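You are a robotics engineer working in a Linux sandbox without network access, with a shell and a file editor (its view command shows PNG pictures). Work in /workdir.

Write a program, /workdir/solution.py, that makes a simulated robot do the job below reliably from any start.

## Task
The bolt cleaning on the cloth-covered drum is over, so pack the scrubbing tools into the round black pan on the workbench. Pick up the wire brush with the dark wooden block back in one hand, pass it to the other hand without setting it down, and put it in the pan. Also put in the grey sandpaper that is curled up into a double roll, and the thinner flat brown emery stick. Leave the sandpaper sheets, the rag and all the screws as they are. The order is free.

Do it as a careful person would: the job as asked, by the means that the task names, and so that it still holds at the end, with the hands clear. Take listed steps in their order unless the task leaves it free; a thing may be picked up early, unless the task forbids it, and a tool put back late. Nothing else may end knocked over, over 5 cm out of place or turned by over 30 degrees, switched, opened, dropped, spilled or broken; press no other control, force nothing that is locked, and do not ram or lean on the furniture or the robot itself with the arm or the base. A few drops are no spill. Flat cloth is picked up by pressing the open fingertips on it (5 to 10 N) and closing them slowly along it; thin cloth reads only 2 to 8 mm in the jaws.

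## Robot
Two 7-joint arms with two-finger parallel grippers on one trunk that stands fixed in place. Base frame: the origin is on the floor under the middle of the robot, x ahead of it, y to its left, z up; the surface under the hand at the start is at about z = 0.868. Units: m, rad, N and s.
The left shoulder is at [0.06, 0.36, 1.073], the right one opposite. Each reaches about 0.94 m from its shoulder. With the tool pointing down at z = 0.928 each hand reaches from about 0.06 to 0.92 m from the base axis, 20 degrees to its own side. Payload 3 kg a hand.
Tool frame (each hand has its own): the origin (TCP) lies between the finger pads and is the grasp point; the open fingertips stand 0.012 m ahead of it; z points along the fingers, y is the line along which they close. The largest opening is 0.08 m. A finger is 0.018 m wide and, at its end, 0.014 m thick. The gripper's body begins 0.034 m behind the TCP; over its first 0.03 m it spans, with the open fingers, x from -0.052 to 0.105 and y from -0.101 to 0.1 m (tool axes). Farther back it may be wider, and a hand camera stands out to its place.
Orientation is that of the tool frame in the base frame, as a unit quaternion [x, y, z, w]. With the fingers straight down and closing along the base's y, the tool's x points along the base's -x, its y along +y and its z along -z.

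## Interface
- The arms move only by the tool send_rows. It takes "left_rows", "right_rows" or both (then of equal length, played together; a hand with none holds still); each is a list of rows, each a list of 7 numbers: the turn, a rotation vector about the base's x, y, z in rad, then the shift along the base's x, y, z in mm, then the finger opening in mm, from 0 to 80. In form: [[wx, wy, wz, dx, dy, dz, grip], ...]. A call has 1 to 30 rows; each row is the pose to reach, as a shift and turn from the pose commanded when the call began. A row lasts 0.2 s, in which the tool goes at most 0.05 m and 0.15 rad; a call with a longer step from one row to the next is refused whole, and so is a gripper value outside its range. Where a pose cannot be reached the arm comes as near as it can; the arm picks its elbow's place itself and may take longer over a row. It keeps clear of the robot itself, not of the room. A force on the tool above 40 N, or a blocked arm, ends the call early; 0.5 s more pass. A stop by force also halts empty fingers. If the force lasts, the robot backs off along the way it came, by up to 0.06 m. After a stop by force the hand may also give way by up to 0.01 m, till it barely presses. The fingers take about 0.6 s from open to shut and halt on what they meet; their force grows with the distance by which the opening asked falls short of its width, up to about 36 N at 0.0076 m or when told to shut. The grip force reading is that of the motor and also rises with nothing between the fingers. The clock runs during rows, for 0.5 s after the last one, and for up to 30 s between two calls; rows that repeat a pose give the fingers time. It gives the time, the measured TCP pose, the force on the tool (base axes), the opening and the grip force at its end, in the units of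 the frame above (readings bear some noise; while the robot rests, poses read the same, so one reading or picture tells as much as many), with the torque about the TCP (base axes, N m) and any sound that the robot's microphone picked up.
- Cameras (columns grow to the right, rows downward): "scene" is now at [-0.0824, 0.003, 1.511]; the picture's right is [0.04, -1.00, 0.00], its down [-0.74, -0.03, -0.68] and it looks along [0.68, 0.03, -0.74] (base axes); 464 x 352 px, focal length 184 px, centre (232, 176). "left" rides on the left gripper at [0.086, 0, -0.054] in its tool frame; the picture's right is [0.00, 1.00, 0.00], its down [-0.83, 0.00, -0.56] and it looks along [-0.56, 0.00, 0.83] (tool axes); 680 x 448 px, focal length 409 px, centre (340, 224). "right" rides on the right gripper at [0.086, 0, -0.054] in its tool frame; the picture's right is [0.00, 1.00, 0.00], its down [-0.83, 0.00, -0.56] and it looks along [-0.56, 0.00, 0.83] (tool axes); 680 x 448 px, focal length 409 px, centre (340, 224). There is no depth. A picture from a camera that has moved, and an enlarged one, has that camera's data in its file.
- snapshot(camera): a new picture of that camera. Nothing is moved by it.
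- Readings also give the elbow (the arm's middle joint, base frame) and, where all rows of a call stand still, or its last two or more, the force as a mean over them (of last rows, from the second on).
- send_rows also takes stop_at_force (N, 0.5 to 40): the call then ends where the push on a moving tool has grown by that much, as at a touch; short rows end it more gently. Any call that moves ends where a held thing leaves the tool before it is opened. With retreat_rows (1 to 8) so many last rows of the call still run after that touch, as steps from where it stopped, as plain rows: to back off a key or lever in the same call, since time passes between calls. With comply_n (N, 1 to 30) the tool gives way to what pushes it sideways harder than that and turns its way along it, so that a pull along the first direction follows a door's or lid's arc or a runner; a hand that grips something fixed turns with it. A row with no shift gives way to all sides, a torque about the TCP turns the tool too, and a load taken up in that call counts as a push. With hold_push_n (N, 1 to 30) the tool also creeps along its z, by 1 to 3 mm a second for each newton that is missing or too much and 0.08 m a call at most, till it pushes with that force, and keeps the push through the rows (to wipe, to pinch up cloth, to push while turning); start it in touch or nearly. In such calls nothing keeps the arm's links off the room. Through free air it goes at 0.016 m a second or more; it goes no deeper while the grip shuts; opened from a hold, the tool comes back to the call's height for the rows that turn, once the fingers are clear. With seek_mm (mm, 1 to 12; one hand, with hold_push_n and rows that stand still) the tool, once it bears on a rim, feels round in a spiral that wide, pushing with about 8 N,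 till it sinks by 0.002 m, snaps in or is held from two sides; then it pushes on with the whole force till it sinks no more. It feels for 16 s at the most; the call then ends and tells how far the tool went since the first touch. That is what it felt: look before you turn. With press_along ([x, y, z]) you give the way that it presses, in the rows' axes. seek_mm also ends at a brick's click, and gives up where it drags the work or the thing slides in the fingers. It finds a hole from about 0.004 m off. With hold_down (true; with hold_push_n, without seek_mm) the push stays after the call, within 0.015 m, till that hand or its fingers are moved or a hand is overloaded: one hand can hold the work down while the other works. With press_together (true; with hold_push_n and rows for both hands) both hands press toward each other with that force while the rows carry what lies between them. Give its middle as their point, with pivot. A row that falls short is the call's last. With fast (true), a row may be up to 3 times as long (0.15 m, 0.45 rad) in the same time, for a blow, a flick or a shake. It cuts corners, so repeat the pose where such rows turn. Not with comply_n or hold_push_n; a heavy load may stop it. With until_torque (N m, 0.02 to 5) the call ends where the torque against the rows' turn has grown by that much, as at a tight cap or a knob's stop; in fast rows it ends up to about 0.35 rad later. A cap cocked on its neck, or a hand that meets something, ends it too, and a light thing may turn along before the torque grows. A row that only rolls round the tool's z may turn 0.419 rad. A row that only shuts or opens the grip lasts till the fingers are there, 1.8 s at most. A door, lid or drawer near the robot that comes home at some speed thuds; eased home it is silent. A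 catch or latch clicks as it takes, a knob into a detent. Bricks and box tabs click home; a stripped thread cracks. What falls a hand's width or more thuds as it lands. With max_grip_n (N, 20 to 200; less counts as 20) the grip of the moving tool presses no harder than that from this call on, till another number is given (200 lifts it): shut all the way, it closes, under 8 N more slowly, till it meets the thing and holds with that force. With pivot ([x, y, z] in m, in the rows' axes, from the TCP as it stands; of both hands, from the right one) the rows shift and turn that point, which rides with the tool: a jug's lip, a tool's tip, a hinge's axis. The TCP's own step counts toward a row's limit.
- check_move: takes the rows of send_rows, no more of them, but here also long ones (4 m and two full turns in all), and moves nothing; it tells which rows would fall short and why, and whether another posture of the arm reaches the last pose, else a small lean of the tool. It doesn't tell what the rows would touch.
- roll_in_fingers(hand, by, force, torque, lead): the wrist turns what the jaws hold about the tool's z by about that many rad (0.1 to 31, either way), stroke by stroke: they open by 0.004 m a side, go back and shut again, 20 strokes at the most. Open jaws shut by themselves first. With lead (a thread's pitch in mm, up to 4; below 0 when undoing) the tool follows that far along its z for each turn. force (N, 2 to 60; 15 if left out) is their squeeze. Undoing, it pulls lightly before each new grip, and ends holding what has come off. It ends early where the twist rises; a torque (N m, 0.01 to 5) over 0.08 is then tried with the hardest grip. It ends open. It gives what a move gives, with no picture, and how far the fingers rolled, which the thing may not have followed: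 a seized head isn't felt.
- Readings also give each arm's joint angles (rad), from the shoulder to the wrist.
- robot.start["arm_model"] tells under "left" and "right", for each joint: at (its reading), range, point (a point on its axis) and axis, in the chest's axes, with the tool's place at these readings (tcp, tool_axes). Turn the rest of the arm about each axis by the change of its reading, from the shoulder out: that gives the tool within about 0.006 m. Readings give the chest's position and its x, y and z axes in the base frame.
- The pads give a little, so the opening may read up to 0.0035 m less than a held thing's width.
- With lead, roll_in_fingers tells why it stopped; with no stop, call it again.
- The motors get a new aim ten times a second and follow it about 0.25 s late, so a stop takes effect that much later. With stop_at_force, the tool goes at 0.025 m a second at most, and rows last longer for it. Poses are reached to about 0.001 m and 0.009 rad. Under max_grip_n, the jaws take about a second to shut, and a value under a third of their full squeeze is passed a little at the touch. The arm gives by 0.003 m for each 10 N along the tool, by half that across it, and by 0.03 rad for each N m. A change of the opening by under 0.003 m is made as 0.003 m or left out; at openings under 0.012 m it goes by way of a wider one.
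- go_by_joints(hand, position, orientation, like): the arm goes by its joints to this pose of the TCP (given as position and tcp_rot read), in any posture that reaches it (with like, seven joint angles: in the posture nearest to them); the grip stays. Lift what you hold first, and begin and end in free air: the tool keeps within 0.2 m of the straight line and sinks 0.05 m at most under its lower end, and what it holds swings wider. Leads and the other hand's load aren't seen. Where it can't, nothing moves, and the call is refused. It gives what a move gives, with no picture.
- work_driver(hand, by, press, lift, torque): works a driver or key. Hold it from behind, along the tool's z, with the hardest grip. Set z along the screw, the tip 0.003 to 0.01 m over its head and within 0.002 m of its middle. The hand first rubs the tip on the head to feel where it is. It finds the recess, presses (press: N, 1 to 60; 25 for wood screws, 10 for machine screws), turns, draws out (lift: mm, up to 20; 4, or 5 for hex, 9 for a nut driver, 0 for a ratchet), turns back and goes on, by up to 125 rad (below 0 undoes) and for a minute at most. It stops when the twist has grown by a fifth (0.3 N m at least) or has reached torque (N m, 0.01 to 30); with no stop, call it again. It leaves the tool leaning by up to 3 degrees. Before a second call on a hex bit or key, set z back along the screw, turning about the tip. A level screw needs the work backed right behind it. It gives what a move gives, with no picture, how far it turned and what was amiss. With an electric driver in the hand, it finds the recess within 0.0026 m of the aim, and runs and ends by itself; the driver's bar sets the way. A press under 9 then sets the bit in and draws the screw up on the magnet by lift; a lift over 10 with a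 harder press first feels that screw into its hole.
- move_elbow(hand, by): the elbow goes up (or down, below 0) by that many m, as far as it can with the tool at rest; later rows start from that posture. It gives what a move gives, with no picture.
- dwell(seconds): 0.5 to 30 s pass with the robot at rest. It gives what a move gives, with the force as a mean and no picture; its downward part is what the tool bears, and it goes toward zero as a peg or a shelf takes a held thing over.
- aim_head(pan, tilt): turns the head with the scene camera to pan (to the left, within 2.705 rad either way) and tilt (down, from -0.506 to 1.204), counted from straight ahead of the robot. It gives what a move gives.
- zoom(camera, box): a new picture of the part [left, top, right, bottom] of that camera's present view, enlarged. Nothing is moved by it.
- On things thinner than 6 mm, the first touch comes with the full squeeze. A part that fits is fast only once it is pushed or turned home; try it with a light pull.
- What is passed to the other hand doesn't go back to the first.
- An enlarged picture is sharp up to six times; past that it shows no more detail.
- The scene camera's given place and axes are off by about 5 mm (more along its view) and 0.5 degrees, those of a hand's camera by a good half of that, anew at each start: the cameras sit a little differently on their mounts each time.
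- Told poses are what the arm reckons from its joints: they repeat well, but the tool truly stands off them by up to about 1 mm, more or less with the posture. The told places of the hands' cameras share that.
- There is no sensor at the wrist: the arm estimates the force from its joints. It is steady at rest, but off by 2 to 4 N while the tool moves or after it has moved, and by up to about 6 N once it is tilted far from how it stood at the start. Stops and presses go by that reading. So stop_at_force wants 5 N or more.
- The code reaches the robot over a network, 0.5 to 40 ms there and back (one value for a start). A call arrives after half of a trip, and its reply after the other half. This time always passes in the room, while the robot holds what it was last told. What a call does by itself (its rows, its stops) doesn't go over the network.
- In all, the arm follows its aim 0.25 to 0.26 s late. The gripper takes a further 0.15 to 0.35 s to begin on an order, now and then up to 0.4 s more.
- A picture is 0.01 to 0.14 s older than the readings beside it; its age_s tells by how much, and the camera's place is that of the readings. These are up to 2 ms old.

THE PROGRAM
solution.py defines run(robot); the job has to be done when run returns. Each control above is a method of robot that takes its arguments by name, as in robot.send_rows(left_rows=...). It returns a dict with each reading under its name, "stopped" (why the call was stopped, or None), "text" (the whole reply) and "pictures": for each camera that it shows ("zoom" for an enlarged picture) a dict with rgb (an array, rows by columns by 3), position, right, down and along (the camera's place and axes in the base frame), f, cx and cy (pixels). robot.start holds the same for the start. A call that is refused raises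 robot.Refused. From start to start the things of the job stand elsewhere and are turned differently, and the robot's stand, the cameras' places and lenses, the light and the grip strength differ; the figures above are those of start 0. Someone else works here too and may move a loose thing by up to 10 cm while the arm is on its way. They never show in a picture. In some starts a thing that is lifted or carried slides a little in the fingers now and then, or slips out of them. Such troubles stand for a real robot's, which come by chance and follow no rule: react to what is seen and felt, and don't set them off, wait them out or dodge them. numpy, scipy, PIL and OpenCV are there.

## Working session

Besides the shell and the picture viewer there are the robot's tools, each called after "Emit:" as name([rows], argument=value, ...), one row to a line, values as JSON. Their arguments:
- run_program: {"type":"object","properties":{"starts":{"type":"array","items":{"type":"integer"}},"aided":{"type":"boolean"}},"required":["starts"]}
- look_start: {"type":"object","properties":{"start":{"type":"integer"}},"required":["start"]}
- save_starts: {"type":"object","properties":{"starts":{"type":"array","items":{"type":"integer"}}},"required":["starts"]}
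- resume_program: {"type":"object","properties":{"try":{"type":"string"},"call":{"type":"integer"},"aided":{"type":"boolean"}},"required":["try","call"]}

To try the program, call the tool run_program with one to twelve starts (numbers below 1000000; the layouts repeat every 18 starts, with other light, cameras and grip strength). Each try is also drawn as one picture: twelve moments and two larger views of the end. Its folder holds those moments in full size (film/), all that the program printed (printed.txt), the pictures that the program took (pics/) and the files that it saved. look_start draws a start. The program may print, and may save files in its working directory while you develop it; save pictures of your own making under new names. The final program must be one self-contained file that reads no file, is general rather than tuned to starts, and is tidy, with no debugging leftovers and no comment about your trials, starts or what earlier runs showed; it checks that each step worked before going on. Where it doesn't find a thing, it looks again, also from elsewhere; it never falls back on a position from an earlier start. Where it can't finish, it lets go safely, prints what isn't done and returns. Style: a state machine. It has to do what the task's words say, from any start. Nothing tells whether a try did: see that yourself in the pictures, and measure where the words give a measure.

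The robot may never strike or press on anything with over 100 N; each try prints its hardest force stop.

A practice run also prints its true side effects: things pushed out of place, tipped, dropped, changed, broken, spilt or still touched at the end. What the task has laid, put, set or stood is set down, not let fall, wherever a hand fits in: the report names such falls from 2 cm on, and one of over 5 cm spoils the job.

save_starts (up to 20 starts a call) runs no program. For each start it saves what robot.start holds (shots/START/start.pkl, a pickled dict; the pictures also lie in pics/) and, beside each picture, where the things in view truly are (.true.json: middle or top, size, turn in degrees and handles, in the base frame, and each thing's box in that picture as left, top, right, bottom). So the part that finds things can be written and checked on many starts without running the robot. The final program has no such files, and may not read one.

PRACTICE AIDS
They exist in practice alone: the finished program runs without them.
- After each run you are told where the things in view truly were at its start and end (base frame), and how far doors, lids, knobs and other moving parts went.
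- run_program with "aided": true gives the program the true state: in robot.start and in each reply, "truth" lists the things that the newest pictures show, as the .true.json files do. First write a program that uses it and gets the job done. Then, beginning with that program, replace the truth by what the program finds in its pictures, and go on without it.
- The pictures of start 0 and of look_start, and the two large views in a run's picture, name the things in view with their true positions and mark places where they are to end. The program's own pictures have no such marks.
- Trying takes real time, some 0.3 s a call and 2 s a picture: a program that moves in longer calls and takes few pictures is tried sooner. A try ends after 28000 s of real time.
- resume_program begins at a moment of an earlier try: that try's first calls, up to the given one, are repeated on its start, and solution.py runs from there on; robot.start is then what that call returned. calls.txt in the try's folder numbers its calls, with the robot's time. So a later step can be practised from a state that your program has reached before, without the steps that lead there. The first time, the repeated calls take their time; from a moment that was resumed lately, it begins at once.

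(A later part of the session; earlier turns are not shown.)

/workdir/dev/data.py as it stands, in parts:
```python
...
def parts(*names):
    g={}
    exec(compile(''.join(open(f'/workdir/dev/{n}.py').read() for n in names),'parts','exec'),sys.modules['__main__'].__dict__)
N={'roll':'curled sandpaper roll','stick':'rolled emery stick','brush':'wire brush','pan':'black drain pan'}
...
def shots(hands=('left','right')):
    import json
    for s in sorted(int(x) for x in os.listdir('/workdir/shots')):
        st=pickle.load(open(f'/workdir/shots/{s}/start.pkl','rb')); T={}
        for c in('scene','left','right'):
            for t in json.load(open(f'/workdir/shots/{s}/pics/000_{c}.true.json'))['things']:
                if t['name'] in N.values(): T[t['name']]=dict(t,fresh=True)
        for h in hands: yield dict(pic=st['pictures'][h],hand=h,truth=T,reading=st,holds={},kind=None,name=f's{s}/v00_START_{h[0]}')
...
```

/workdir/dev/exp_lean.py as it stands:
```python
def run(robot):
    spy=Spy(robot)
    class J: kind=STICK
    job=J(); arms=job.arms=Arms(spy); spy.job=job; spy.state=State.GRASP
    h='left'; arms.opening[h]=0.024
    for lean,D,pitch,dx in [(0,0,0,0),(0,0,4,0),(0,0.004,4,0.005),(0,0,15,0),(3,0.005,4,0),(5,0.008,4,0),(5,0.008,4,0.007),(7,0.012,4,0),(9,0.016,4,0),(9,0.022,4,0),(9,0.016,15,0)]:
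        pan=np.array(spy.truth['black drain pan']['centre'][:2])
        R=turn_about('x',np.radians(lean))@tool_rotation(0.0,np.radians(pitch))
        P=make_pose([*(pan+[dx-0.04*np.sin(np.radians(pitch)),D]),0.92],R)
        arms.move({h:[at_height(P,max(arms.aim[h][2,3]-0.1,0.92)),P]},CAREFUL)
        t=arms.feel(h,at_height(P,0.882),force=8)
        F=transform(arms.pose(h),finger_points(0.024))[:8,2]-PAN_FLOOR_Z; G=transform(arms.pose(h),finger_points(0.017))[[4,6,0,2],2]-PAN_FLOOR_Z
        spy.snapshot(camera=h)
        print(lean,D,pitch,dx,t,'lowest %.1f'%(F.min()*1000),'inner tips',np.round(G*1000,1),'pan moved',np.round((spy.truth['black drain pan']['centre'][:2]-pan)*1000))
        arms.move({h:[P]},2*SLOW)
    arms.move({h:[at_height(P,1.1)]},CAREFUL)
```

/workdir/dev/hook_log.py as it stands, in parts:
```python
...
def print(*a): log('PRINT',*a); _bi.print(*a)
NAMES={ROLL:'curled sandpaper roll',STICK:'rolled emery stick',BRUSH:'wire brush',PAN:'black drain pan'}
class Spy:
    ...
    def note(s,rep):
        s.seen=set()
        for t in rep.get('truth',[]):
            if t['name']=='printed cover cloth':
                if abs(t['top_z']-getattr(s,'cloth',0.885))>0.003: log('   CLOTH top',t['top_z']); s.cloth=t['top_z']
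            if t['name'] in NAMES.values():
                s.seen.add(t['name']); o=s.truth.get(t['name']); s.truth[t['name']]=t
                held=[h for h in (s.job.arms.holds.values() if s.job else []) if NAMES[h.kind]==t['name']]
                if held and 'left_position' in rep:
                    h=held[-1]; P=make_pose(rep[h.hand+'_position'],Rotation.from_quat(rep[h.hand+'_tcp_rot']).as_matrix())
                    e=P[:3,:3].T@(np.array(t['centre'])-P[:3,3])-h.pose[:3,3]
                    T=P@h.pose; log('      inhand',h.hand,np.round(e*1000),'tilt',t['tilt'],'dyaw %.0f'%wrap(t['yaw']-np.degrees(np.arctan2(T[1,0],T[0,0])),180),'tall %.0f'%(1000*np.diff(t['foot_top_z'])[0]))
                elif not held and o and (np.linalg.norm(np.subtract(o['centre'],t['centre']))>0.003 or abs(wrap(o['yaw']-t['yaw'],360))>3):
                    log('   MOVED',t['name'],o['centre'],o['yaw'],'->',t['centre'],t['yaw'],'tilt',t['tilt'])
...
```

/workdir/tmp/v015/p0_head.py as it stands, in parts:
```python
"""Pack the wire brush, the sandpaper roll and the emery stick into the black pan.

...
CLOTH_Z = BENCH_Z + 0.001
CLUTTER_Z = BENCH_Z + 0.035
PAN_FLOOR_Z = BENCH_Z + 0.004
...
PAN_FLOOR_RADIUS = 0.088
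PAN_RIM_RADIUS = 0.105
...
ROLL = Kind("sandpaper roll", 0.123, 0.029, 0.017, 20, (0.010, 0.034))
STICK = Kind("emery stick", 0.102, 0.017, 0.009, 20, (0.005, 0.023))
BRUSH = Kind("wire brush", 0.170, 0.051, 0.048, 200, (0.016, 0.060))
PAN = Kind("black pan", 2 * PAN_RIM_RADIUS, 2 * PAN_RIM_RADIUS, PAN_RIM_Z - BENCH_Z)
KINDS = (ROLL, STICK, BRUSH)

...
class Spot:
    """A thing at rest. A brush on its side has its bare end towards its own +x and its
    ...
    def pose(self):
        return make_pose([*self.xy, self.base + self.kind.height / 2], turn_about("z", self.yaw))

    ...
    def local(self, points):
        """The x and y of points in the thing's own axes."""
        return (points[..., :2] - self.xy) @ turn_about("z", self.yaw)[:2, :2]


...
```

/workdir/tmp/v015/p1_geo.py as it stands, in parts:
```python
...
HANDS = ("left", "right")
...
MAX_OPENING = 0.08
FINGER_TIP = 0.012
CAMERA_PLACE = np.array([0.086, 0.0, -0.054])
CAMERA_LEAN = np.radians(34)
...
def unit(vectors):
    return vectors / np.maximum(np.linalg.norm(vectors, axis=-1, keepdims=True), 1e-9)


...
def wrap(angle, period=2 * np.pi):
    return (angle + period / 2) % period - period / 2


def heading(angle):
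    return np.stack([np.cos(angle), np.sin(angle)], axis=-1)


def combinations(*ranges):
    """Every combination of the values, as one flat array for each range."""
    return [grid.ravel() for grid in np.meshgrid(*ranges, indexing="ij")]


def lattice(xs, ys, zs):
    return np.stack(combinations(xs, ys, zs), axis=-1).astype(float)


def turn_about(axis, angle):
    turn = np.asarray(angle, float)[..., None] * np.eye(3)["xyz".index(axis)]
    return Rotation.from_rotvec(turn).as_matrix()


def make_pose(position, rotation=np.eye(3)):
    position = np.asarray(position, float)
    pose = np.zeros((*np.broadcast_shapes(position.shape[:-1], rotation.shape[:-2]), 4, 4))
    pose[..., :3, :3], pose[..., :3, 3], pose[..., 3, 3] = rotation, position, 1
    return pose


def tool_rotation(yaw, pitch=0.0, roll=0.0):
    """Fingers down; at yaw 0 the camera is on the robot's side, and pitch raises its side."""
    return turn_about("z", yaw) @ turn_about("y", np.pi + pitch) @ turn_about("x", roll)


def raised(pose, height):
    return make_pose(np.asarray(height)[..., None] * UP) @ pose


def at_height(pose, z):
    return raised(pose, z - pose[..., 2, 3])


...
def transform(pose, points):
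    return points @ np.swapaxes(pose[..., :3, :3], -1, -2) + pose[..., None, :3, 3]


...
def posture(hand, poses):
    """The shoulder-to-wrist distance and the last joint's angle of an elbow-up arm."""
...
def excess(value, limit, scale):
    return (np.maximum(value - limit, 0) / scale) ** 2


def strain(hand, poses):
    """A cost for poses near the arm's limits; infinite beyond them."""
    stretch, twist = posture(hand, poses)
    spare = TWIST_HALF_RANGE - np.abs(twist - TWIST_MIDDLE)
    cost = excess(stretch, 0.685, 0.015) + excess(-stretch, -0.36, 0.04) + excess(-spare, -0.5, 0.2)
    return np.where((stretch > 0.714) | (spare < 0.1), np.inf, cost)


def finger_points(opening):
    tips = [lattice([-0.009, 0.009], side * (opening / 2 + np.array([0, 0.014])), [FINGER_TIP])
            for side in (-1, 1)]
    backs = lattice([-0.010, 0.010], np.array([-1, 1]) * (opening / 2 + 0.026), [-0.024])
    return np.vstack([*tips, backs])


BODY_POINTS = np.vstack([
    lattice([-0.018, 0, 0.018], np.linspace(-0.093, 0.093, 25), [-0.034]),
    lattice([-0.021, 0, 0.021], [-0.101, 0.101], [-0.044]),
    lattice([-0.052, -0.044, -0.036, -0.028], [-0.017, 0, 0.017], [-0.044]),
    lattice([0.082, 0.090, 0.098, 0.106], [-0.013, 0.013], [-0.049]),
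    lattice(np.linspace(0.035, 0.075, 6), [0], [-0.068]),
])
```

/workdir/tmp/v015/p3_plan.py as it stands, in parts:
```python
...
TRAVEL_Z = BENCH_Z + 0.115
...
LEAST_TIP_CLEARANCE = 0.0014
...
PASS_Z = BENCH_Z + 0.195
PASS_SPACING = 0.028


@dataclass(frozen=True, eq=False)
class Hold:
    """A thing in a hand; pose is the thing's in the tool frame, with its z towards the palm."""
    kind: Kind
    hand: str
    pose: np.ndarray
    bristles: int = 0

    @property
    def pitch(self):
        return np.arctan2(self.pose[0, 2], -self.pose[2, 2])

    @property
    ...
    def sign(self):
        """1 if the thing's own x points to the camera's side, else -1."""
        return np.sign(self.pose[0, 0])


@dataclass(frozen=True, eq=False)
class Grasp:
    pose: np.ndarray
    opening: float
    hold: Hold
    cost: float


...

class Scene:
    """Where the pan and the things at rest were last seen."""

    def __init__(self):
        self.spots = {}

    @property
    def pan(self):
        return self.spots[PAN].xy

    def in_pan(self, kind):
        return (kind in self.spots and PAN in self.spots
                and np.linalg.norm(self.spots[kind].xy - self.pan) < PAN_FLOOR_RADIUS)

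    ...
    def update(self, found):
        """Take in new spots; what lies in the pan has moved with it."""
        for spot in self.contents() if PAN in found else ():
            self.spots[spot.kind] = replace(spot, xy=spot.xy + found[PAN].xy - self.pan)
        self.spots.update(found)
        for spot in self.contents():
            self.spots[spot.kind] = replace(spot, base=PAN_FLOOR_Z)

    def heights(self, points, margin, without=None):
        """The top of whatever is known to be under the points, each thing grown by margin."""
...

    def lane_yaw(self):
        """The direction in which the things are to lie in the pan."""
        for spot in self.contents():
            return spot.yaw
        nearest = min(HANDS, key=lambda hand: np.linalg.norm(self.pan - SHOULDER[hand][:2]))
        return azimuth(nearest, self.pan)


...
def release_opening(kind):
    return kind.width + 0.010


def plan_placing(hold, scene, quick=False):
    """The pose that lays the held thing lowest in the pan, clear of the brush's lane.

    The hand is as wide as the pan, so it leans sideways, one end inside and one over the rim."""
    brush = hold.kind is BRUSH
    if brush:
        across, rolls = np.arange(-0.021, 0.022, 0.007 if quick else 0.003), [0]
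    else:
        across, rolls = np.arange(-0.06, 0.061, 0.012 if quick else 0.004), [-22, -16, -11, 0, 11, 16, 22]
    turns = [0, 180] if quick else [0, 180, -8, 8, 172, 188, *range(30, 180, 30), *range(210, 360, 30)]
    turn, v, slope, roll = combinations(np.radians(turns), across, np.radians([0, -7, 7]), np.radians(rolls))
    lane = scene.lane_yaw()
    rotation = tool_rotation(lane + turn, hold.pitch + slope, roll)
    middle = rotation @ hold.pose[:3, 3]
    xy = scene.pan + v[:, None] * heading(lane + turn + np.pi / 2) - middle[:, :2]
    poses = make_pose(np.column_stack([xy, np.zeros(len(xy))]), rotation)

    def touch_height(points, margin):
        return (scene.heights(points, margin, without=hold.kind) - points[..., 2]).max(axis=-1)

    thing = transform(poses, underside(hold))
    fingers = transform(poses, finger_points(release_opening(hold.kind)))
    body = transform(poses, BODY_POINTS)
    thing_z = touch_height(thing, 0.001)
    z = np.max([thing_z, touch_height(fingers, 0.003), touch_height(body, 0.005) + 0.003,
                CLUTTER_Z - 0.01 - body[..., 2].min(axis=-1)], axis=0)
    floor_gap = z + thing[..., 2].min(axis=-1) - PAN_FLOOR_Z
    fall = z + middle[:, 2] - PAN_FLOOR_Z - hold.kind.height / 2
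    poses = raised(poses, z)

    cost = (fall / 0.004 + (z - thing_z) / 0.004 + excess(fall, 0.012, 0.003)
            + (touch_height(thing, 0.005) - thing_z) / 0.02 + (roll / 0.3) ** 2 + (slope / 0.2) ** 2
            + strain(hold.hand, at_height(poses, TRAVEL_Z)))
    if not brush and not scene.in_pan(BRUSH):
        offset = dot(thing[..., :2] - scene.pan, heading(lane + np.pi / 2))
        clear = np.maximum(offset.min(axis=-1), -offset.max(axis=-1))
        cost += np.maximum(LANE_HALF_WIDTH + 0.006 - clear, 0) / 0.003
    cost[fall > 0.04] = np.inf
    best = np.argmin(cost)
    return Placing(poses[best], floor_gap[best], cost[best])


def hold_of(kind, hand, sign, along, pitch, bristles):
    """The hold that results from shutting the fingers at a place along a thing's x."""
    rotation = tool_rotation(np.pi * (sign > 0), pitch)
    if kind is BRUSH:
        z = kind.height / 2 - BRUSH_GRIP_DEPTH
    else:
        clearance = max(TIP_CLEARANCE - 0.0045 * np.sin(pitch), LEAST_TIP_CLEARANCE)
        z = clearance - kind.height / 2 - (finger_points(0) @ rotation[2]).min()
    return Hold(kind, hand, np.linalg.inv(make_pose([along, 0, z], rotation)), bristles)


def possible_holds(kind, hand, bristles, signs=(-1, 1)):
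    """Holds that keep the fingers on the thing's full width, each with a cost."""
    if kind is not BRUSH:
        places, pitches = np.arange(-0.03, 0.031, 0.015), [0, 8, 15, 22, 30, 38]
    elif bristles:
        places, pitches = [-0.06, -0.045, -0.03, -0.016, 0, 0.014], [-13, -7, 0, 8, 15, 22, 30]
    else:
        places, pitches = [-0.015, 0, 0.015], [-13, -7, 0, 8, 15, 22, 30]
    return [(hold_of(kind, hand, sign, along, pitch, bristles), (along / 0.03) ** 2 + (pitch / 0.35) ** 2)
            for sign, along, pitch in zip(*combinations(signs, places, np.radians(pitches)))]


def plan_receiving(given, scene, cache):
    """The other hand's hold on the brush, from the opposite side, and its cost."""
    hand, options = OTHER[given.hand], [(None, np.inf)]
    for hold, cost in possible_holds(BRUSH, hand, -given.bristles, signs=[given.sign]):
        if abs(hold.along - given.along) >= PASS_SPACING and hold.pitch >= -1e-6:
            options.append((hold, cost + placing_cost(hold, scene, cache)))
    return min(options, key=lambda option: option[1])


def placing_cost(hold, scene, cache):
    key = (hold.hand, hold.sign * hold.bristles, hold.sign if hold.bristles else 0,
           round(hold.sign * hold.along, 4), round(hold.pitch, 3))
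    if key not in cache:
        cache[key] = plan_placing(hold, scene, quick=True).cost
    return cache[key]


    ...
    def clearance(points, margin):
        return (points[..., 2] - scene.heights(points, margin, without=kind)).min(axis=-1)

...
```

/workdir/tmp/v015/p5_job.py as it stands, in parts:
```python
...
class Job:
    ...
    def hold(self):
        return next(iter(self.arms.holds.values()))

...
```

View /workdir/tmp/m.png

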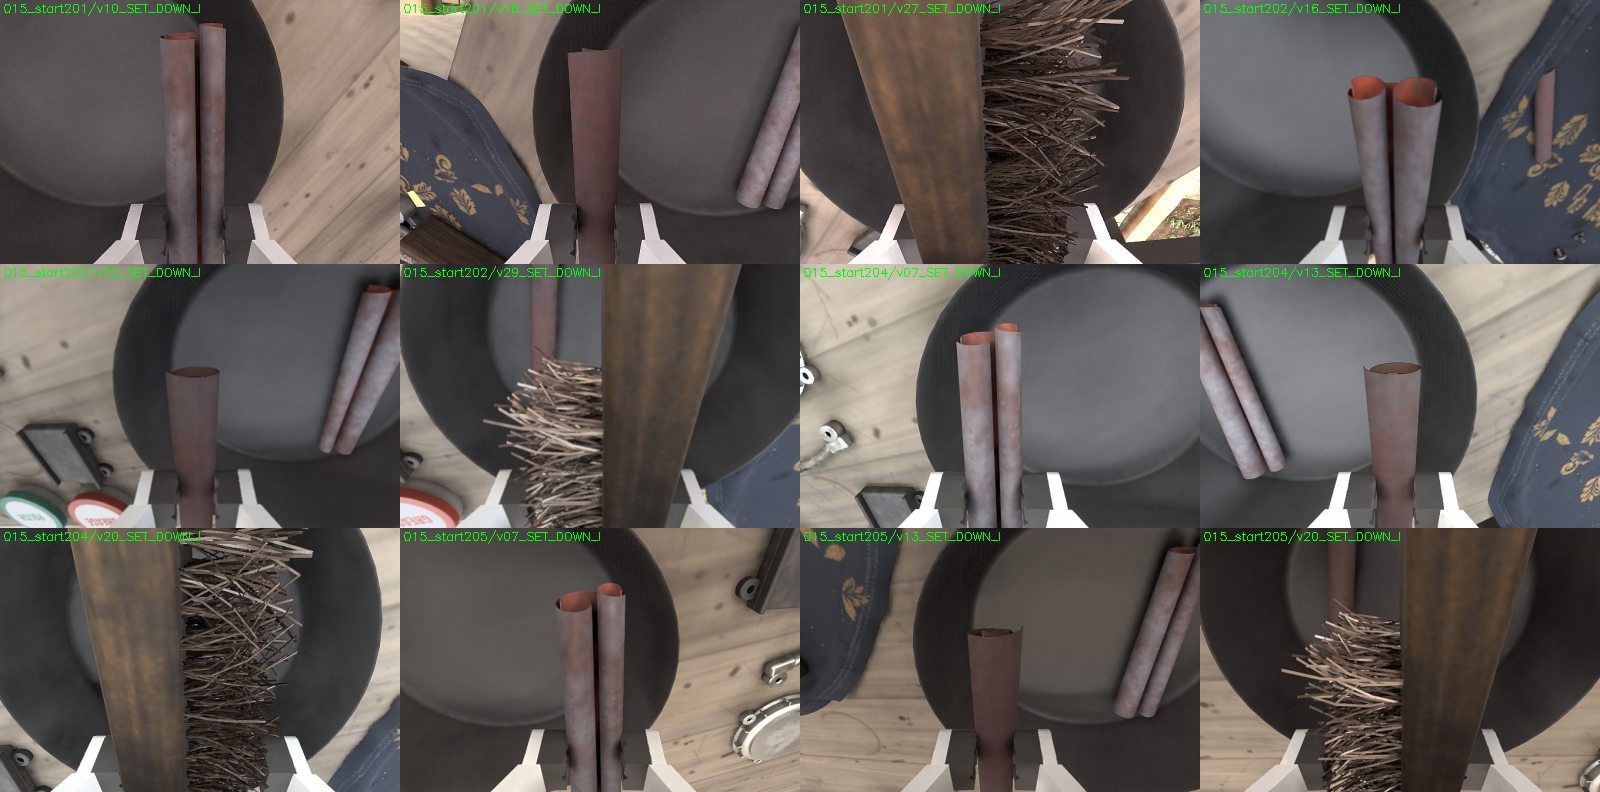

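```bash
cd /workdir && python3 - <<'EOF'
import re
def sub(path, pairs):
    s=open(path).read()
    for a,b in pairs:
        assert s.count(a)==1,(path,s.count(a),a[:60])
        s=s.replace(a,b)
    open(path,'w').write(s)
open('dev/ed.py','w').write('''def sub(path, pairs):
    s=open(path).read()
    for a,b in pairs:
        assert s.count(a)==1,(path,s.count(a),a[:60])
        s=s.replace(a,b)
    open(path,'w').write(s)
def between(path,a,b,new):
    s=open(path).read(); i=s.index(a); j=s.index(b,i) if b else len(s)
    open(path,'w').write(s[:i]+new+s[j:])
''')
exec(open('dev/ed.py').read())
sub('dev/p1_geo.py',[('FINGER_TIP = 0.012\n','FINGER_TIP, FINGER_WIDTH, FINGER_THICKNESS = 0.012, 0.018, 0.014\n'),
('''def finger_points(opening):
    tips = [lattice([-0.009, 0.009], side * (opening / 2 + np.array([0, 0.014])), [FINGER_TIP])
            for side in (-1, 1)]
    backs = lattice([-0.010, 0.010], np.array([-1, 1]) * (opening / 2 + 0.026), [-0.024])
    return np.vstack([*tips, backs])


BODY_POINTS''','''FINGERTIP_POINTS = lattice([-FINGER_WIDTH / 2, FINGER_WIDTH / 2], [0, FINGER_THICKNESS], [FINGER_TIP])
FINGER_POINTS = np.vstack([FINGERTIP_POINTS, lattice([-0.010, 0.010], [0.026], [-0.024])])
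BODY_POINTS'''),
('''    lattice(np.linspace(0.035, 0.075, 6), [0], [-0.068]),
])
''','''    lattice(np.linspace(0.035, 0.075, 6), [0], [-0.068]),
])


def on_fingers(points, opening):
    """Points of the shut finger at +y, on both fingers at an opening or at each of an array of them."""
    moved = points + np.asarray(opening)[..., None, None] * np.array([0, 0.5, 0])
    return np.concatenate([moved, moved * [1, -1, 1]], axis=-2)


def lowest(points):
    return points[..., 2].min(axis=-1)
'''),
('''def at_height(pose, z):''','''def shifted(pose, xy):
    return make_pose([*xy, 0]) @ pose


def at_height(pose, z):''')])
P='dev/p3_plan.py'
sub(P,[('''class Grasp:
    pose: np.ndarray
    opening: float
''','''class Grasp:
    """The open fingers of a leaning hand stop by headroom above pose, and sink on once they are narrowed."""
    pose: np.ndarray
    opening: float
    headroom: float
'''),
('''class Scene:
''','''@dataclass(frozen=True, eq=False)
class Nudge:
    """A level push with the fingertips, by shift from the tool's pose."""
    hand: str
    pose: np.ndarray
    opening: float
    shift: np.ndarray
    cost: float


class Scene:
'''),
('''    def lane_yaw(self):''','''    def clearance(self, points, margin, without=None):
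        """How far the nearest of each set of points stays above whatever is under it."""
        return (points[..., 2] - self.heights(points, margin, without)).min(axis=-1)

    def lane_yaw(self):'''),
('''def plan_placing(hold, scene, quick=False):
    """The pose that lays the held thing lowest in the pan, clear of the brush's lane.
''','''def narrow_opening(kind):
    return kind.width + 0.007


def turning_cost(hand, starts, ends):
    return np.abs(posture(hand, starts)[1] - posture(hand, ends)[1]) / 1.5


def plan_placing(hold, scene, start=None):
    """The pose that lays the held thing lowest in the pan, clear of the brush's lane.
    Without the pose from which the tool is to start, it is only a quick estimate.
'''),
('''    brush = hold.kind is BRUSH
    if brush:''','''    brush, quick = hold.kind is BRUSH, start is None
    if brush:'''),
('''        return (scene.heights(points, margin, without=hold.kind) - points[..., 2]).max(axis=-1)
''','''        return -scene.clearance(points, margin, without=hold.kind)
'''),
('finger_points(release_opening(hold.kind))','on_fingers(FINGER_POINTS, release_opening(hold.kind))'),
('body[..., 2].min(axis=-1)], axis=0)','lowest(body)], axis=0)'),
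('z + thing[..., 2].min(axis=-1) - PAN','z + lowest(thing) - PAN'),
('''    cost[fall > 0.04] = np.inf
''','''    if not quick:
        cost += turning_cost(hold.hand, start, poses)
    cost[fall > 0.04] = np.inf
'''),
('(finger_points(0) @ rotation[2]).min()','(FINGERTIP_POINTS @ rotation[2]).min()'),
('np.arange(-0.03, 0.031, 0.015), [0, 8, 15, 22, 30, 38]','[-0.041, -0.03, -0.015, 0, 0.015, 0.03, 0.041], [0, 4, 8, 15, 22, 30, 38]'),
('cost + placing_cost(hold, scene, cache)))','cost + rough_placing(hold, scene, cache).cost))'),
])
between(P,'def placing_cost','@dataclass(frozen=True, eq=False)\nclass Meeting','''def rough_placing(hold, scene, cache):
    key = (hold.hand, hold.sign * hold.bristles, hold.sign if hold.bristles else 0,
           round(hold.sign * hold.along, 4), round(hold.pitch, 3))
    if key not in cache:
        cache[key] = plan_placing(hold, scene)
    return cache[key]


def evasions(kind):
    """Rows of a skew, a lean and a shift towards the raised side, by which the hand can clear
    a tall neighbour. The shutting fingers then bring a light thing into line."""
    if kind is BRUSH:
        return np.zeros((1, 3))
    return np.vstack([lattice(np.radians([0, -12, 12, -25, 25, -40, 40, -52, 52]), np.radians([0, -4, 4]), [0]),
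                      lattice(np.radians([0, -12, 12]), np.radians([-8, 8]), np.arange(0.002, 0.024, 0.005))])


def grasp_options(spot, hand, scene, litter, failed):
    """Grasps that are in reach and clear of the other things, the cheapest first."""
    kind = spot.kind
    holds, hold_costs = zip(*possible_holds(kind, hand, spot.bristles))
    index, evasion = combinations(np.arange(len(holds)), np.arange(len(evasions(kind))))
    skew, lean, shift = evasions(kind)[evasion].T
    poses = (spot.pose @ make_pose(np.outer(shift * np.sign(lean), [0, 1, 0]), turn_about("x", lean))
             @ np.linalg.inv([hold.pose for hold in holds])[index])
    poses[:, :3, :3] = turn_about("z", skew) @ poses[:, :3, :3]
    spare = 0.024 if kind is BRUSH else np.where(shift > 0, 0.010, 0.016)
    openings = kind.width / np.cos(skew) + FINGER_WIDTH * np.abs(np.tan(skew)) + 2 * shift + spare

    def lacking_height(opening, clearance):
        return np.maximum(spot.base + clearance - lowest(transform(poses, on_fingers(FINGERTIP_POINTS, opening))), 0)

    poses = raised(poses, lacking_height(narrow_opening(kind), 0.0005))
    headroom = lacking_height(openings, LEAST_TIP_CLEARANCE)
    fingers = transform(raised(poses, headroom), on_fingers(FINGER_POINTS, openings))
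    body = transform(poses, BODY_POINTS)
    cost = (np.array(hold_costs)[index] + (skew / 0.2) ** 2 + (lean / 0.08) ** 2 + shift / 0.005
            + strain(hand, at_height(poses, TRAVEL_Z)) + excess(-lowest(body), -CLUTTER_Z - 0.008, 0.008)
            + np.clip(0.004 - scene.clearance(body, 0.008, kind), 0, 0.004) / 0.001
            + 3 * (scene.clearance(fingers, 0.006, kind) < -0.001))
    if kind is STICK:
        cost += np.maximum((poses[:, :2, 3] - spot.xy) @ unit(spot.xy), 0) / 0.015
    if litter is not None and kind is not BRUSH:
        cost += 12 * litter(transform(poses, on_fingers(FINGERTIP_POINTS, openings)))
    for grasp in failed:
        if grasp.hold.hand == hand:
            unlike = np.sum(((poses - grasp.pose)[:, :3] / [0.7, 0.7, 0.7, 0.015]) ** 2, axis=(1, 2))
            cost += 5 / (1 + unlike)
    blocked = ((scene.clearance(body, 0.003, kind) < (-0.002 if scene.in_pan(kind) else 0.002))
               | (scene.clearance(fingers, 0.001, kind) < -0.001))
    cost[blocked | (openings > MAX_OPENING) | (lowest(body) < spot.base + kind.height + 0.001)] = np.inf
    return (Grasp(poses[i], openings[i], headroom[i], holds[index[i]], cost[i]) for i in np.argsort(cost)
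            if np.isfinite(cost[i]))


def plan_grasp(spot, scene, hands, to_pass, litter=None, failed=()):
    """The cheapest grasp from which the thing can go on into the pan, or None.

    It shuns what litter reports under the fingertips, and grasps like those that failed."""
    best, cache = None, {}
    for hand in hands:
        for grasp in grasp_options(spot, hand, scene, litter, failed):
            if best is not None and grasp.cost > best.cost:
                break
            if to_pass:
                onward = plan_receiving(grasp.hold, scene, cache)[1]
            else:
                placing = rough_placing(grasp.hold, scene, cache)
                onward = placing.cost + turning_cost(hand, grasp.pose, placing.pose)
            if np.isfinite(onward) and (best is None or grasp.cost + onward < best.cost):
                best = replace(grasp, cost=grasp.cost + onward)
    return best


def crowding(spot, scene):
    """How far a rod is from where the pan leaves the hand room to take it: near its middle or well outside."""
    x, y = np.abs(spot.local(scene.pan))
    if scene.in_pan(spot.kind):
        return abs(y - 0.014) + max(x - 0.03, 0)
    return max(PAN_RIM_RADIUS + 0.06 - np.hypot(x + spot.kind.length / 2, 0.6 * y), 0)


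def plan_push(spot, scene, hand, behind, shift):
    """The best way for a hand to push a rod by shift, with the fingertips set down at behind."""
    way = unit(shift)
    turn, pitch, lean, opening = combinations(np.radians([0, 90, 180, 270]), np.radians([-36, -20, 0, 8, 20, 36]),
                                              np.radians([0, -13, 13, -21, 21, -26, 26]), [0.002, MAX_OPENING])
    poses = make_pose([0, 0, 0], tool_rotation(np.arctan2(way[1], way[0]) + turn, pitch, lean))
    tips = transform(poses, on_fingers(FINGERTIP_POINTS, opening))
    low = tips[..., 2] < lowest(tips)[:, None] + 0.003
    middle = np.sum(tips[..., :2] * low[..., None], axis=1) / low.sum(axis=1)[:, None]
    lead = np.where(low, (tips[..., :2] - middle[:, None]) @ way, 0).max(axis=1)
    poses[:, :3, 3] = np.column_stack([behind - middle - np.outer(lead, way), spot.base + 0.0025 - lowest(tips)])
    fingers = on_fingers(FINGER_POINTS, opening)
    room = scene.clearance(transform(poses, fingers), 0.001)
    for part in np.linspace(0, 1, 5):
        moved = shifted(poses, part * shift)
        room = np.min([room, scene.clearance(transform(moved, fingers), 0.002, spot.kind),
                       scene.clearance(transform(moved, BODY_POINTS), 0.004) - 0.002], axis=0)
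    cost = (strain(hand, at_height(poses, TRAVEL_Z)) + (pitch / 0.4) ** 2 + (lean / 0.4) ** 2
            + excess(-lowest(transform(poses, BODY_POINTS)), -CLUTTER_Z, 0.01) + np.where(room < 0, np.inf, 0))
    best = np.argmin(cost)
    return Nudge(hand, poses[best], opening[best], shift, cost[best])


def plan_nudge(spot, scene):
    """The push that best frees a rod which lies too near the pan's wall to be taken, or None.

    Outside the pan it never goes towards the robot, where the bench ends."""
    kind, inside, nudges = spot.kind, scene.in_pan(spot.kind), []
    for quarter, length in zip(*combinations(range(4), np.arange(0.008, 0.1, 0.006))):
        way = heading(spot.yaw + quarter * np.pi / 2)
        after = replace(spot, xy=spot.xy + length * way)
        gain = crowding(spot, scene) - crowding(after, scene)
        axis = after.xy + np.outer(np.linspace(-0.5, 0.5, 7) * kind.length, heading(spot.yaw))
        radii = np.linalg.norm(axis - scene.pan, axis=-1)
        fits = radii.max() < PAN_FLOOR_RADIUS if inside else radii.min() > PAN_FLOOR_RADIUS and way[0] > -0.3
        if fits and gain > 0.005:
            behind = spot.xy - way * ((kind.width if quarter % 2 else kind.length) / 2 + NUDGE_RUN_UP)
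            for hand in HANDS:
                nudge = plan_push(spot, scene, hand, behind, way * (length + NUDGE_RUN_UP))
                nudges.append(replace(nudge, cost=nudge.cost + (length - 3 * gain) / 0.01))
    return min((nudge for nudge in nudges if np.isfinite(nudge.cost)), key=lambda nudge: nudge.cost, default=None)


''')
sub(P,[('PASS_SPACING = 0.028\n','PASS_SPACING = 0.028\nNUDGE_RUN_UP = 0.004\n')])
EOF
cat > dev/tplan.py <<'EOF'
import json,time,sys
exec(''.join(open(f'/workdir/dev/{n}.py').read() for n in ('p0_head','p1_geo','p3_plan')))
NAMES={ROLL:'curled sandpaper roll',STICK:'rolled emery stick',BRUSH:'wire brush',PAN:'black drain pan'}
def load(s):
    T={}
    for c in ['scene','left','right']:
        for t in json.load(open(f'/workdir/shots/{s}/pics/000_{c}.true.json'))['things']: T[t['name']]=t
    sc=Scene(); sc.update({k:Spot(k,np.array(T[n]['centre'][:2]),np.radians(T[n]['yaw']),CLOTH_Z,-1 if k is BRUSH else 0) for k,n in NAMES.items()}); return sc
def sim(sc,order=KINDS):
    out=[];tot=0
    for k in order:
        g=plan_grasp(sc.spots[k],sc,HANDS,k is BRUSH)
        if g is None: out.append(f'{k.name[:5]} NONE'); continue
        h=g.hold; rel=np.linalg.inv(sc.spots[k].pose)@g.pose
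        skew=np.degrees(wrap(np.arctan2(rel[1,1],rel[0,1])-np.pi/2,np.pi))
        s=f'{h.hand[0]} a{h.sign*h.along*1000:+.0f} p{np.degrees(h.pitch):.0f} sk{skew:.0f} l{np.degrees(np.arcsin(g.pose[2,1])):.0f}'.replace('-0','0')
        if k is BRUSH: h,_=plan_receiving(h,sc,{})
        del sc.spots[k]
        pl=plan_placing(h,sc,g.pose if k is not BRUSH else make_pose([0.6,0,1],tool_rotation(0.))); T=pl.pose@h.pose
        s+=f' turn{turning_cost(h.hand,g.pose,pl.pose)*1.5:.1f} fall{(T[2,3]-PAN_FLOOR_Z-k.height/2)*1000:.0f} c{g.cost:.0f}'; tot+=g.cost
        sc.spots[k]=Spot(k,T[:2,3],np.arctan2(T[1,0],T[0,0]),PAN_FLOOR_Z,h.bristles)
        out.append(s)
    return tot,' | '.join(out)
if __name__=='__main__':
    for s in range(18):
        t=time.time(); a=sim(load(s),(STICK,ROLL,BRUSH)); t=time.time()-t; print(s,a[1],'%.0f vs %.0f'%(a[0],sim(load(s),(ROLL,STICK,BRUSH))[0]),f'{t:.1f}s')
EOF
python3 dev/tplan.py
```

```text
0 l a-15 p4 sk12 l4 turn0.4 fall4 c5 | l a+0 p0 sk0 l0 turn0.5 fall4 c4 | r a+14 p0 sk0 l0 turn2.7 fall1 c1 10 vs 11 2.2s
1 l a-15 p8 sk0 l4 turn0.6 fall5 c6 | l a-15 p8 sk0 l0 turn0.3 fall8 c7 | r a+16 p0 sk0 l0 turn3.7 fall1 c2 14 vs 14 2.7s
2 l a+0 p0 sk0 l-4 turn0.5 fall4 c3 | l a+0 p0 sk0 l0 turn0.6 fall4 c4 | r a-14 p0 sk0 l0 turn0.7 fall1 c1 9 vs 9 2.2s
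3 l a-15 p8 sk0 l4 turn1.1 fall5 c6 | l a+0 p4 sk0 l4 turn1.2 fall6 c8 | r a+45 p-13 sk0 l0 turn1.3 fall1 c5 19 vs 20 2.3s
4 l a+0 p4 sk0 l4 turn0.4 fall4 c3 | l a+0 p0 sk0 l0 turn0.4 fall4 c4 | r a+14 p0 sk0 l0 turn2.5 fall1 c1 9 vs 9 2.0s
5 l a+0 p0 sk0 l-4 turn0.5 fall4 c3 | l a+0 p0 sk0 l0 turn0.9 fall4 c4 | r a-14 p0 sk0 l0 turn0.7 fall1 c1 9 vs 9 2.2s
6 l a+0 p4 sk0 l4 turn0.6 fall8 c4 | l a+30 p0 sk0 l0 turn0.4 fall9 c7 | r a+16 p0 sk0 l0 turn3.9 fall1 c1 12 vs 13 2.6s
7 l a+0 p0 sk0 l-4 turn0.4 fall4 c3 | l a+0 p0 sk0 l0 turn1.0 fall4 c5 | r a-14 p0 sk0 l0 turn0.5 fall1 c1 9 vs 9 2.2s
8 r a+0 p4 sk0 l4 turn0.1 fall4 c3 | r a+15 p0 sk0 l0 turn0.5 fall6 c5 | r a+14 p0 sk0 l0 turn0.0 fall1 c2 10 vs 10 2.3s
9 l a-15 p15 sk0 l4 turn0.5 fall6 c7 | l a-15 p8 sk0 l0 turn0.1 fall11 c8 | r a+14 p0 sk0 l0 turn0.6 fall1 c2 16 vs 17 2.7s
10 l a+0 p0 sk0 l-4 turn0.5 fall4 c3 | l a+0 p0 sk0 l0 turn1.5 fall4 c5 | r a-14 p0 sk0 l0 turn0.7 fall1 c1 9 vs 9 2.2s
11 l a-15 p4 sk0 l4 turn0.4 fall4 c4 | l a+0 p0 sk0 l0 turn1.5 fall4 c5 | r a+14 p0 sk0 l0 turn2.5 fall1 c1 10 vs 10 2.1s
12 l a0 p15 sk-12 l4 turn0.3 fall10 c11 | l a-15 p15 sk0 l0 turn1.8 fall11 c12 | r a+0 p0 sk0 l0 turn0.6 fall1 c4 27 vs 29 3.9s
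13 l a+0 p0 sk0 l-4 turn0.5 fall4 c3 | l a+0 p0 sk0 l0 turn0.2 fall4 c4 | r a-14 p0 sk0 l0 turn0.7 fall1 c1 9 vs 9 2.3s
14 l a+0 p0 sk0 l-4 turn0.5 fall4 c3 | l a+0 p0 sk0 l0 turn0.5 fall4 c4 | r a-14 p0 sk0 l0 turn0.7 fall1 c1 9 vs 9 2.3s
15 l a+0 p0 sk0 l-4 turn0.5 fall4 c3 | l a+0 p0 sk0 l0 turn0.2 fall4 c4 | r a-14 p0 sk0 l0 turn0.6 fall1 c1 9 vs 9 2.3s
16 l a-30 p15 sk-12 l4 turn0.4 fall7 c7 | l a-15 p0 sk0 l0 turn0.2 fall10 c7 | r a+14 p0 sk0 l0 turn0.6 fall1 c1 15 vs 15 2.6s
17 r a-15 p8 sk0 l4 turn0.6 fall10 c7 | r a+30 p0 sk0 l0 turn0.8 fall9 c9 | r a+16 p0 sk0 l0 turn3.7 fall1 c2 18 vs 18 2.3s
```

```bash
cd /workdir && sed -i 's/^KINDS = (ROLL, STICK, BRUSH)/KINDS = (STICK, ROLL, BRUSH)/' dev/p0_head.py && cat > dev/tmc.py <<'EOF'
import sys; sys.path.insert(0,'/workdir/dev')
from tplan import *
rng=np.random.default_rng(int(sys.argv[3]) if len(sys.argv)>3 else 0)
kind={'s':STICK,'r':ROLL}[sys.argv[1][0]]; inside=sys.argv[1][1]=='i'
res=[]
for it in range(int(sys.argv[2])):
    s=rng.integers(18); sc=load(s)
    if kind is ROLL: sim(sc,(STICK,))
    del sc.spots[kind]
    while True:
        xy=sc.pan+(rng.uniform(-.07,.07,2) if inside else heading(rng.uniform(-2.2,0))*rng.uniform(.1,.2)); yaw=rng.uniform(0,np.pi)
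        sp=Spot(kind,xy,yaw); pts=transform(sp.pose,lattice(np.linspace(-.5,.5,9)*kind.length,np.array([-.5,.5])*kind.width,[0]))
        r=np.linalg.norm(pts[:,:2]-sc.pan,axis=1)
        other=any((np.abs(o.local(pts))<[o.kind.length/2,o.kind.width/2]).all(1).any() for o in sc.spots.values() if o.kind is not PAN)
        if (r.max()<0.089 if inside else r.min()>0.091) and not other: break
    sc.update({kind:sp}); tr=[]; t=time.time()
    for n in range(4):
        sp=sc.spots[kind]; tr.append('(%.0f,%.0f)'%tuple(np.abs(sp.local(sc.pan))*1000))
        g=plan_grasp(sp,sc,HANDS,False)
        if g: tr.append('grasp c%.0f'%g.cost); break
        nd=plan_nudge(sp,sc)
        if nd is None: break
        tr.append('push o%.0f'%(nd.opening*1000)); sc.update({kind:replace(sp,xy=sp.xy+nd.shift-unit(nd.shift)*NUDGE_RUN_UP)})
    res.append((g is not None,n,g.cost if g else np.nan))
    if not g or g.cost>30: print(s,'yaw %.0f'%np.degrees(yaw),*tr,'%.1fs'%(time.time()-t))
res=np.array(res); print(sys.argv[1],'ok',res[:,0].mean(),'pushes',np.bincount(res[:,1].astype(int)),'median cost',np.nanmedian(res[:,2]))
EOF
export OMP_NUM_THREADS=1; (python3 dev/tmc.py si 40 > tmp/a.txt; python3 dev/tmc.py so 40 >> tmp/a.txt) & (python3 dev/tmc.py ri 40 > tmp/b.txt; python3 dev/tmc.py ro 40 >> tmp/b.txt); wait; cat tmp/a.txt tmp/b.txt
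```

```text
1 yaw 58 (2,22) push o80 (2,14) 0.6s
16 yaw 70 (17,20) 0.3s
9 yaw 147 (18,26) push o80 (18,12) 0.7s
9 yaw 173 (9,15) 0.3s
12 yaw 17 (13,39) 0.7s
1 yaw 41 (8,48) push o80 (8,16) 1.1s
16 yaw 71 (2,37) 0.7s
17 yaw 135 (16,37) push o80 (16,17) 0.9s
si ok 0.8 pushes [25 15] median cost 10.683882337499007
15 yaw 3 (9,104) 1.4s
11 yaw 109 (130,140) 0.3s
0 yaw 111 (146,77) grasp c45 0.3s
6 yaw 70 (69,154) 0.9s
12 yaw 95 (158,69) grasp c46 0.8s
6 yaw 168 (114,151) 0.3s
12 yaw 160 (62,125) push o80 (100,125) 1.2s
6 yaw 42 (64,168) grasp c33 0.4s
7 yaw 77 (20,149) 1.9s
0 yaw 95 (88,121) 1.5s
8 yaw 132 (132,50) grasp c43 0.3s
12 yaw 172 (195,33) 0.3s
6 yaw 148 (166,90) 0.3s
7 yaw 47 (99,121) 0.3s
4 yaw 52 (38,151) 1.6s
8 yaw 173 (157,44) grasp c36 0.3s
so ok 0.725 pushes [39  1] median cost 10.718292679471151
1 yaw 131 (7,40) push o2 (7,32) 1.4s
1 yaw 110 (13,11) 0.2s
17 yaw 94 (4,41) 0.8s
1 yaw 28 (0,21) push o80 (0,13) 0.5s
ri ok 0.9 pushes [30 10] median cost 12.692803228235388
15 yaw 109 (130,140) 0.2s
11 yaw 168 (143,59) 0.2s
14 yaw 69 (65,148) grasp c47 0.3s
8 yaw 117 (83,147) 0.2s
17 yaw 24 (62,124) push o80 (88,124) 1.5s
10 yaw 64 (39,189) grasp c43 0.2s
12 yaw 160 (62,125) push o80 (88,125) 1.0s
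7 yaw 77 (20,149) 1.6s
0 yaw 95 (88,121) 0.2s
13 yaw 172 (195,33) grasp c40 0.2s
6 yaw 148 (166,90) 0.2s
7 yaw 47 (99,121) 0.2s
4 yaw 52 (38,151) 1.3s
8 yaw 173 (157,44) grasp c38 0.2s
11 yaw 179 (66,117) 1.3s
15 yaw 158 (51,107) 0.8s
14 yaw 44 (44,181) push o80 (64,181) 1.6s
12 yaw 103 (157,121) grasp c33 1.0s
10 yaw 90 (9,107) 1.8s
ro ok 0.65 pushes [37  3] median cost 20.339795991002497
```

```bash
cd /workdir && sed -i "s/^        if nd is None: break/        if nd is None and BRUSH in sc.spots and not inside: del sc.spots[BRUSH]; tr.append('nobrush'); continue\n        if nd is None: break/; s/print(s,'yaw/print(s,np.round(sc.pan,2),np.round(xy-sc.pan,2),'yaw/; s/ or g.cost>30//" dev/tmc.py; export OMP_NUM_THREADS=1; (python3 dev/tmc.py so 60 > tmp/a.txt) & (python3 dev/tmc.py ro 60 1 > tmp/b.txt); wait; cat tmp/a.txt tmp/b.txt
```

```text
15 [0.81 0.22] [-0.  -0.1] yaw 3 (9,104) nobrush (9,104) 2.3s
11 [0.79 0.14] [ 0.18 -0.08] yaw 109 (130,140) nobrush (130,140) 0.5s
6 [0.82 0.11] [ 0.12 -0.12] yaw 70 (69,154) nobrush (69,154) 1.4s
6 [0.82 0.11] [ 0.08 -0.17] yaw 168 (114,151) nobrush (114,151) 0.4s
12 [0.88 0.06] [ 0.02 -0.14] yaw 160 (62,125) push o80 (100,125) nobrush (100,125) 1.3s
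7 [0.78 0.19] [ 0.15 -0.01] yaw 77 (20,149) nobrush (20,149) 3.0s
0 [0.78 0.18] [ 0.13 -0.08] yaw 95 (88,121) nobrush (88,121) 2.5s
12 [0.88 0.06] [ 0.19 -0.06] yaw 172 (195,33) nobrush (195,33) 0.4s
6 [0.82 0.11] [ 0.19 -0.01] yaw 148 (166,90) nobrush (166,90) 0.4s
7 [0.78 0.19] [ 0.16 -0.01] yaw 47 (99,121) nobrush (99,121) 0.5s
4 [0.76 0.08] [ 0.14 -0.06] yaw 52 (38,151) nobrush (38,151) 2.4s
17 [0.8  0.01] [ 0.13 -0.11] yaw 30 (54,163) push o2 (80,163) nobrush (80,163) 1.7s
8 [ 0.77 -0.03] [ 0.17 -0.09] yaw 106 (139,140) nobrush (139,140) 0.4s
16 [0.81 0.06] [ 0.16 -0.05] yaw 89 (45,157) nobrush (45,157) 2.5s
14 [0.76 0.1 ] [ 0.18 -0.01] yaw 87 (4,180) push o80 (72,180) nobrush (72,180) 2.3s
9 [0.82 0.03] [ 0.18 -0.  ] yaw 87 (6,178) nobrush (6,178) 3.2s
so ok 0.7333333333333333 pushes [44 13  3] median cost 10.895819851452073
9 [0.82 0.03] [ 0.04 -0.15] yaw 5 (28,152) push o2 (78,152) nobrush (78,152) 1.7s
13 [0.75 0.12] [ 0.11 -0.07] yaw 87 (62,112) nobrush (62,112) 2.3s
17 [0.8  0.01] [-0.   -0.12] yaw 175 (9,116) push o80 (17,116) push o80 (25,116) nobrush (25,116) 5.2s
9 [0.82 0.03] [ 0.13 -0.14] yaw 7 (107,159) nobrush (107,159) 0.4s
12 [0.88 0.06] [ 0.15 -0.05] yaw 47 (66,145) nobrush (66,145) 2.4s
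9 [0.82 0.03] [ 0.14 -0.05] yaw 92 (57,140) nobrush (57,140) 2.4s
13 [0.75 0.12] [ 0.18 -0.06] yaw 85 (40,183) push o80 (60,183) nobrush (60,183) 1.8s
4 [0.76 0.08] [ 0.12 -0.05] yaw 39 (65,110) nobrush (65,110) 2.4s
12 [0.88 0.06] [ 0.18 -0.08] yaw 27 (122,154) nobrush (122,154) 0.4s
12 [0.88 0.06] [ 0.05 -0.13] yaw 20 (2,137) nobrush (2,137) 2.4s
6 [0.82 0.11] [ 0.12 -0.09] yaw 14 (90,120) nobrush (90,120) 0.4s
16 [0.81 0.06] [ 0.05 -0.11] yaw 24 (3,121) push o2 (89,121) nobrush (89,121) 1.8s
12 [0.88 0.06] [ 0.12 -0.14] yaw 113 (173,52) nobrush (173,52) 0.4s
12 [0.88 0.06] [ 0.12 -0.14] yaw 132 (186,5) nobrush (186,5) 0.4s
14 [0.76 0.1 ] [-0.01 -0.11] yaw 173 (4,107) nobrush (4,107) 2.5s
6 [0.82 0.11] [ 0.13 -0.07] yaw 110 (115,101) nobrush (115,101) 0.4s
6 [0.82 0.11] [ 0.18 -0.06] yaw 4 (178,78) nobrush (178,78) 0.4s
4 [0.76 0.08] [ 0.17 -0.01] yaw 61 (73,159) nobrush (73,159) 0.4s
1 [0.84 0.11] [ 0.16 -0.03] yaw 21 (140,82) nobrush (140,82) 0.4s
ro ok 0.6833333333333333 pushes [41 15  3  1] median cost 17.486912467914884
```

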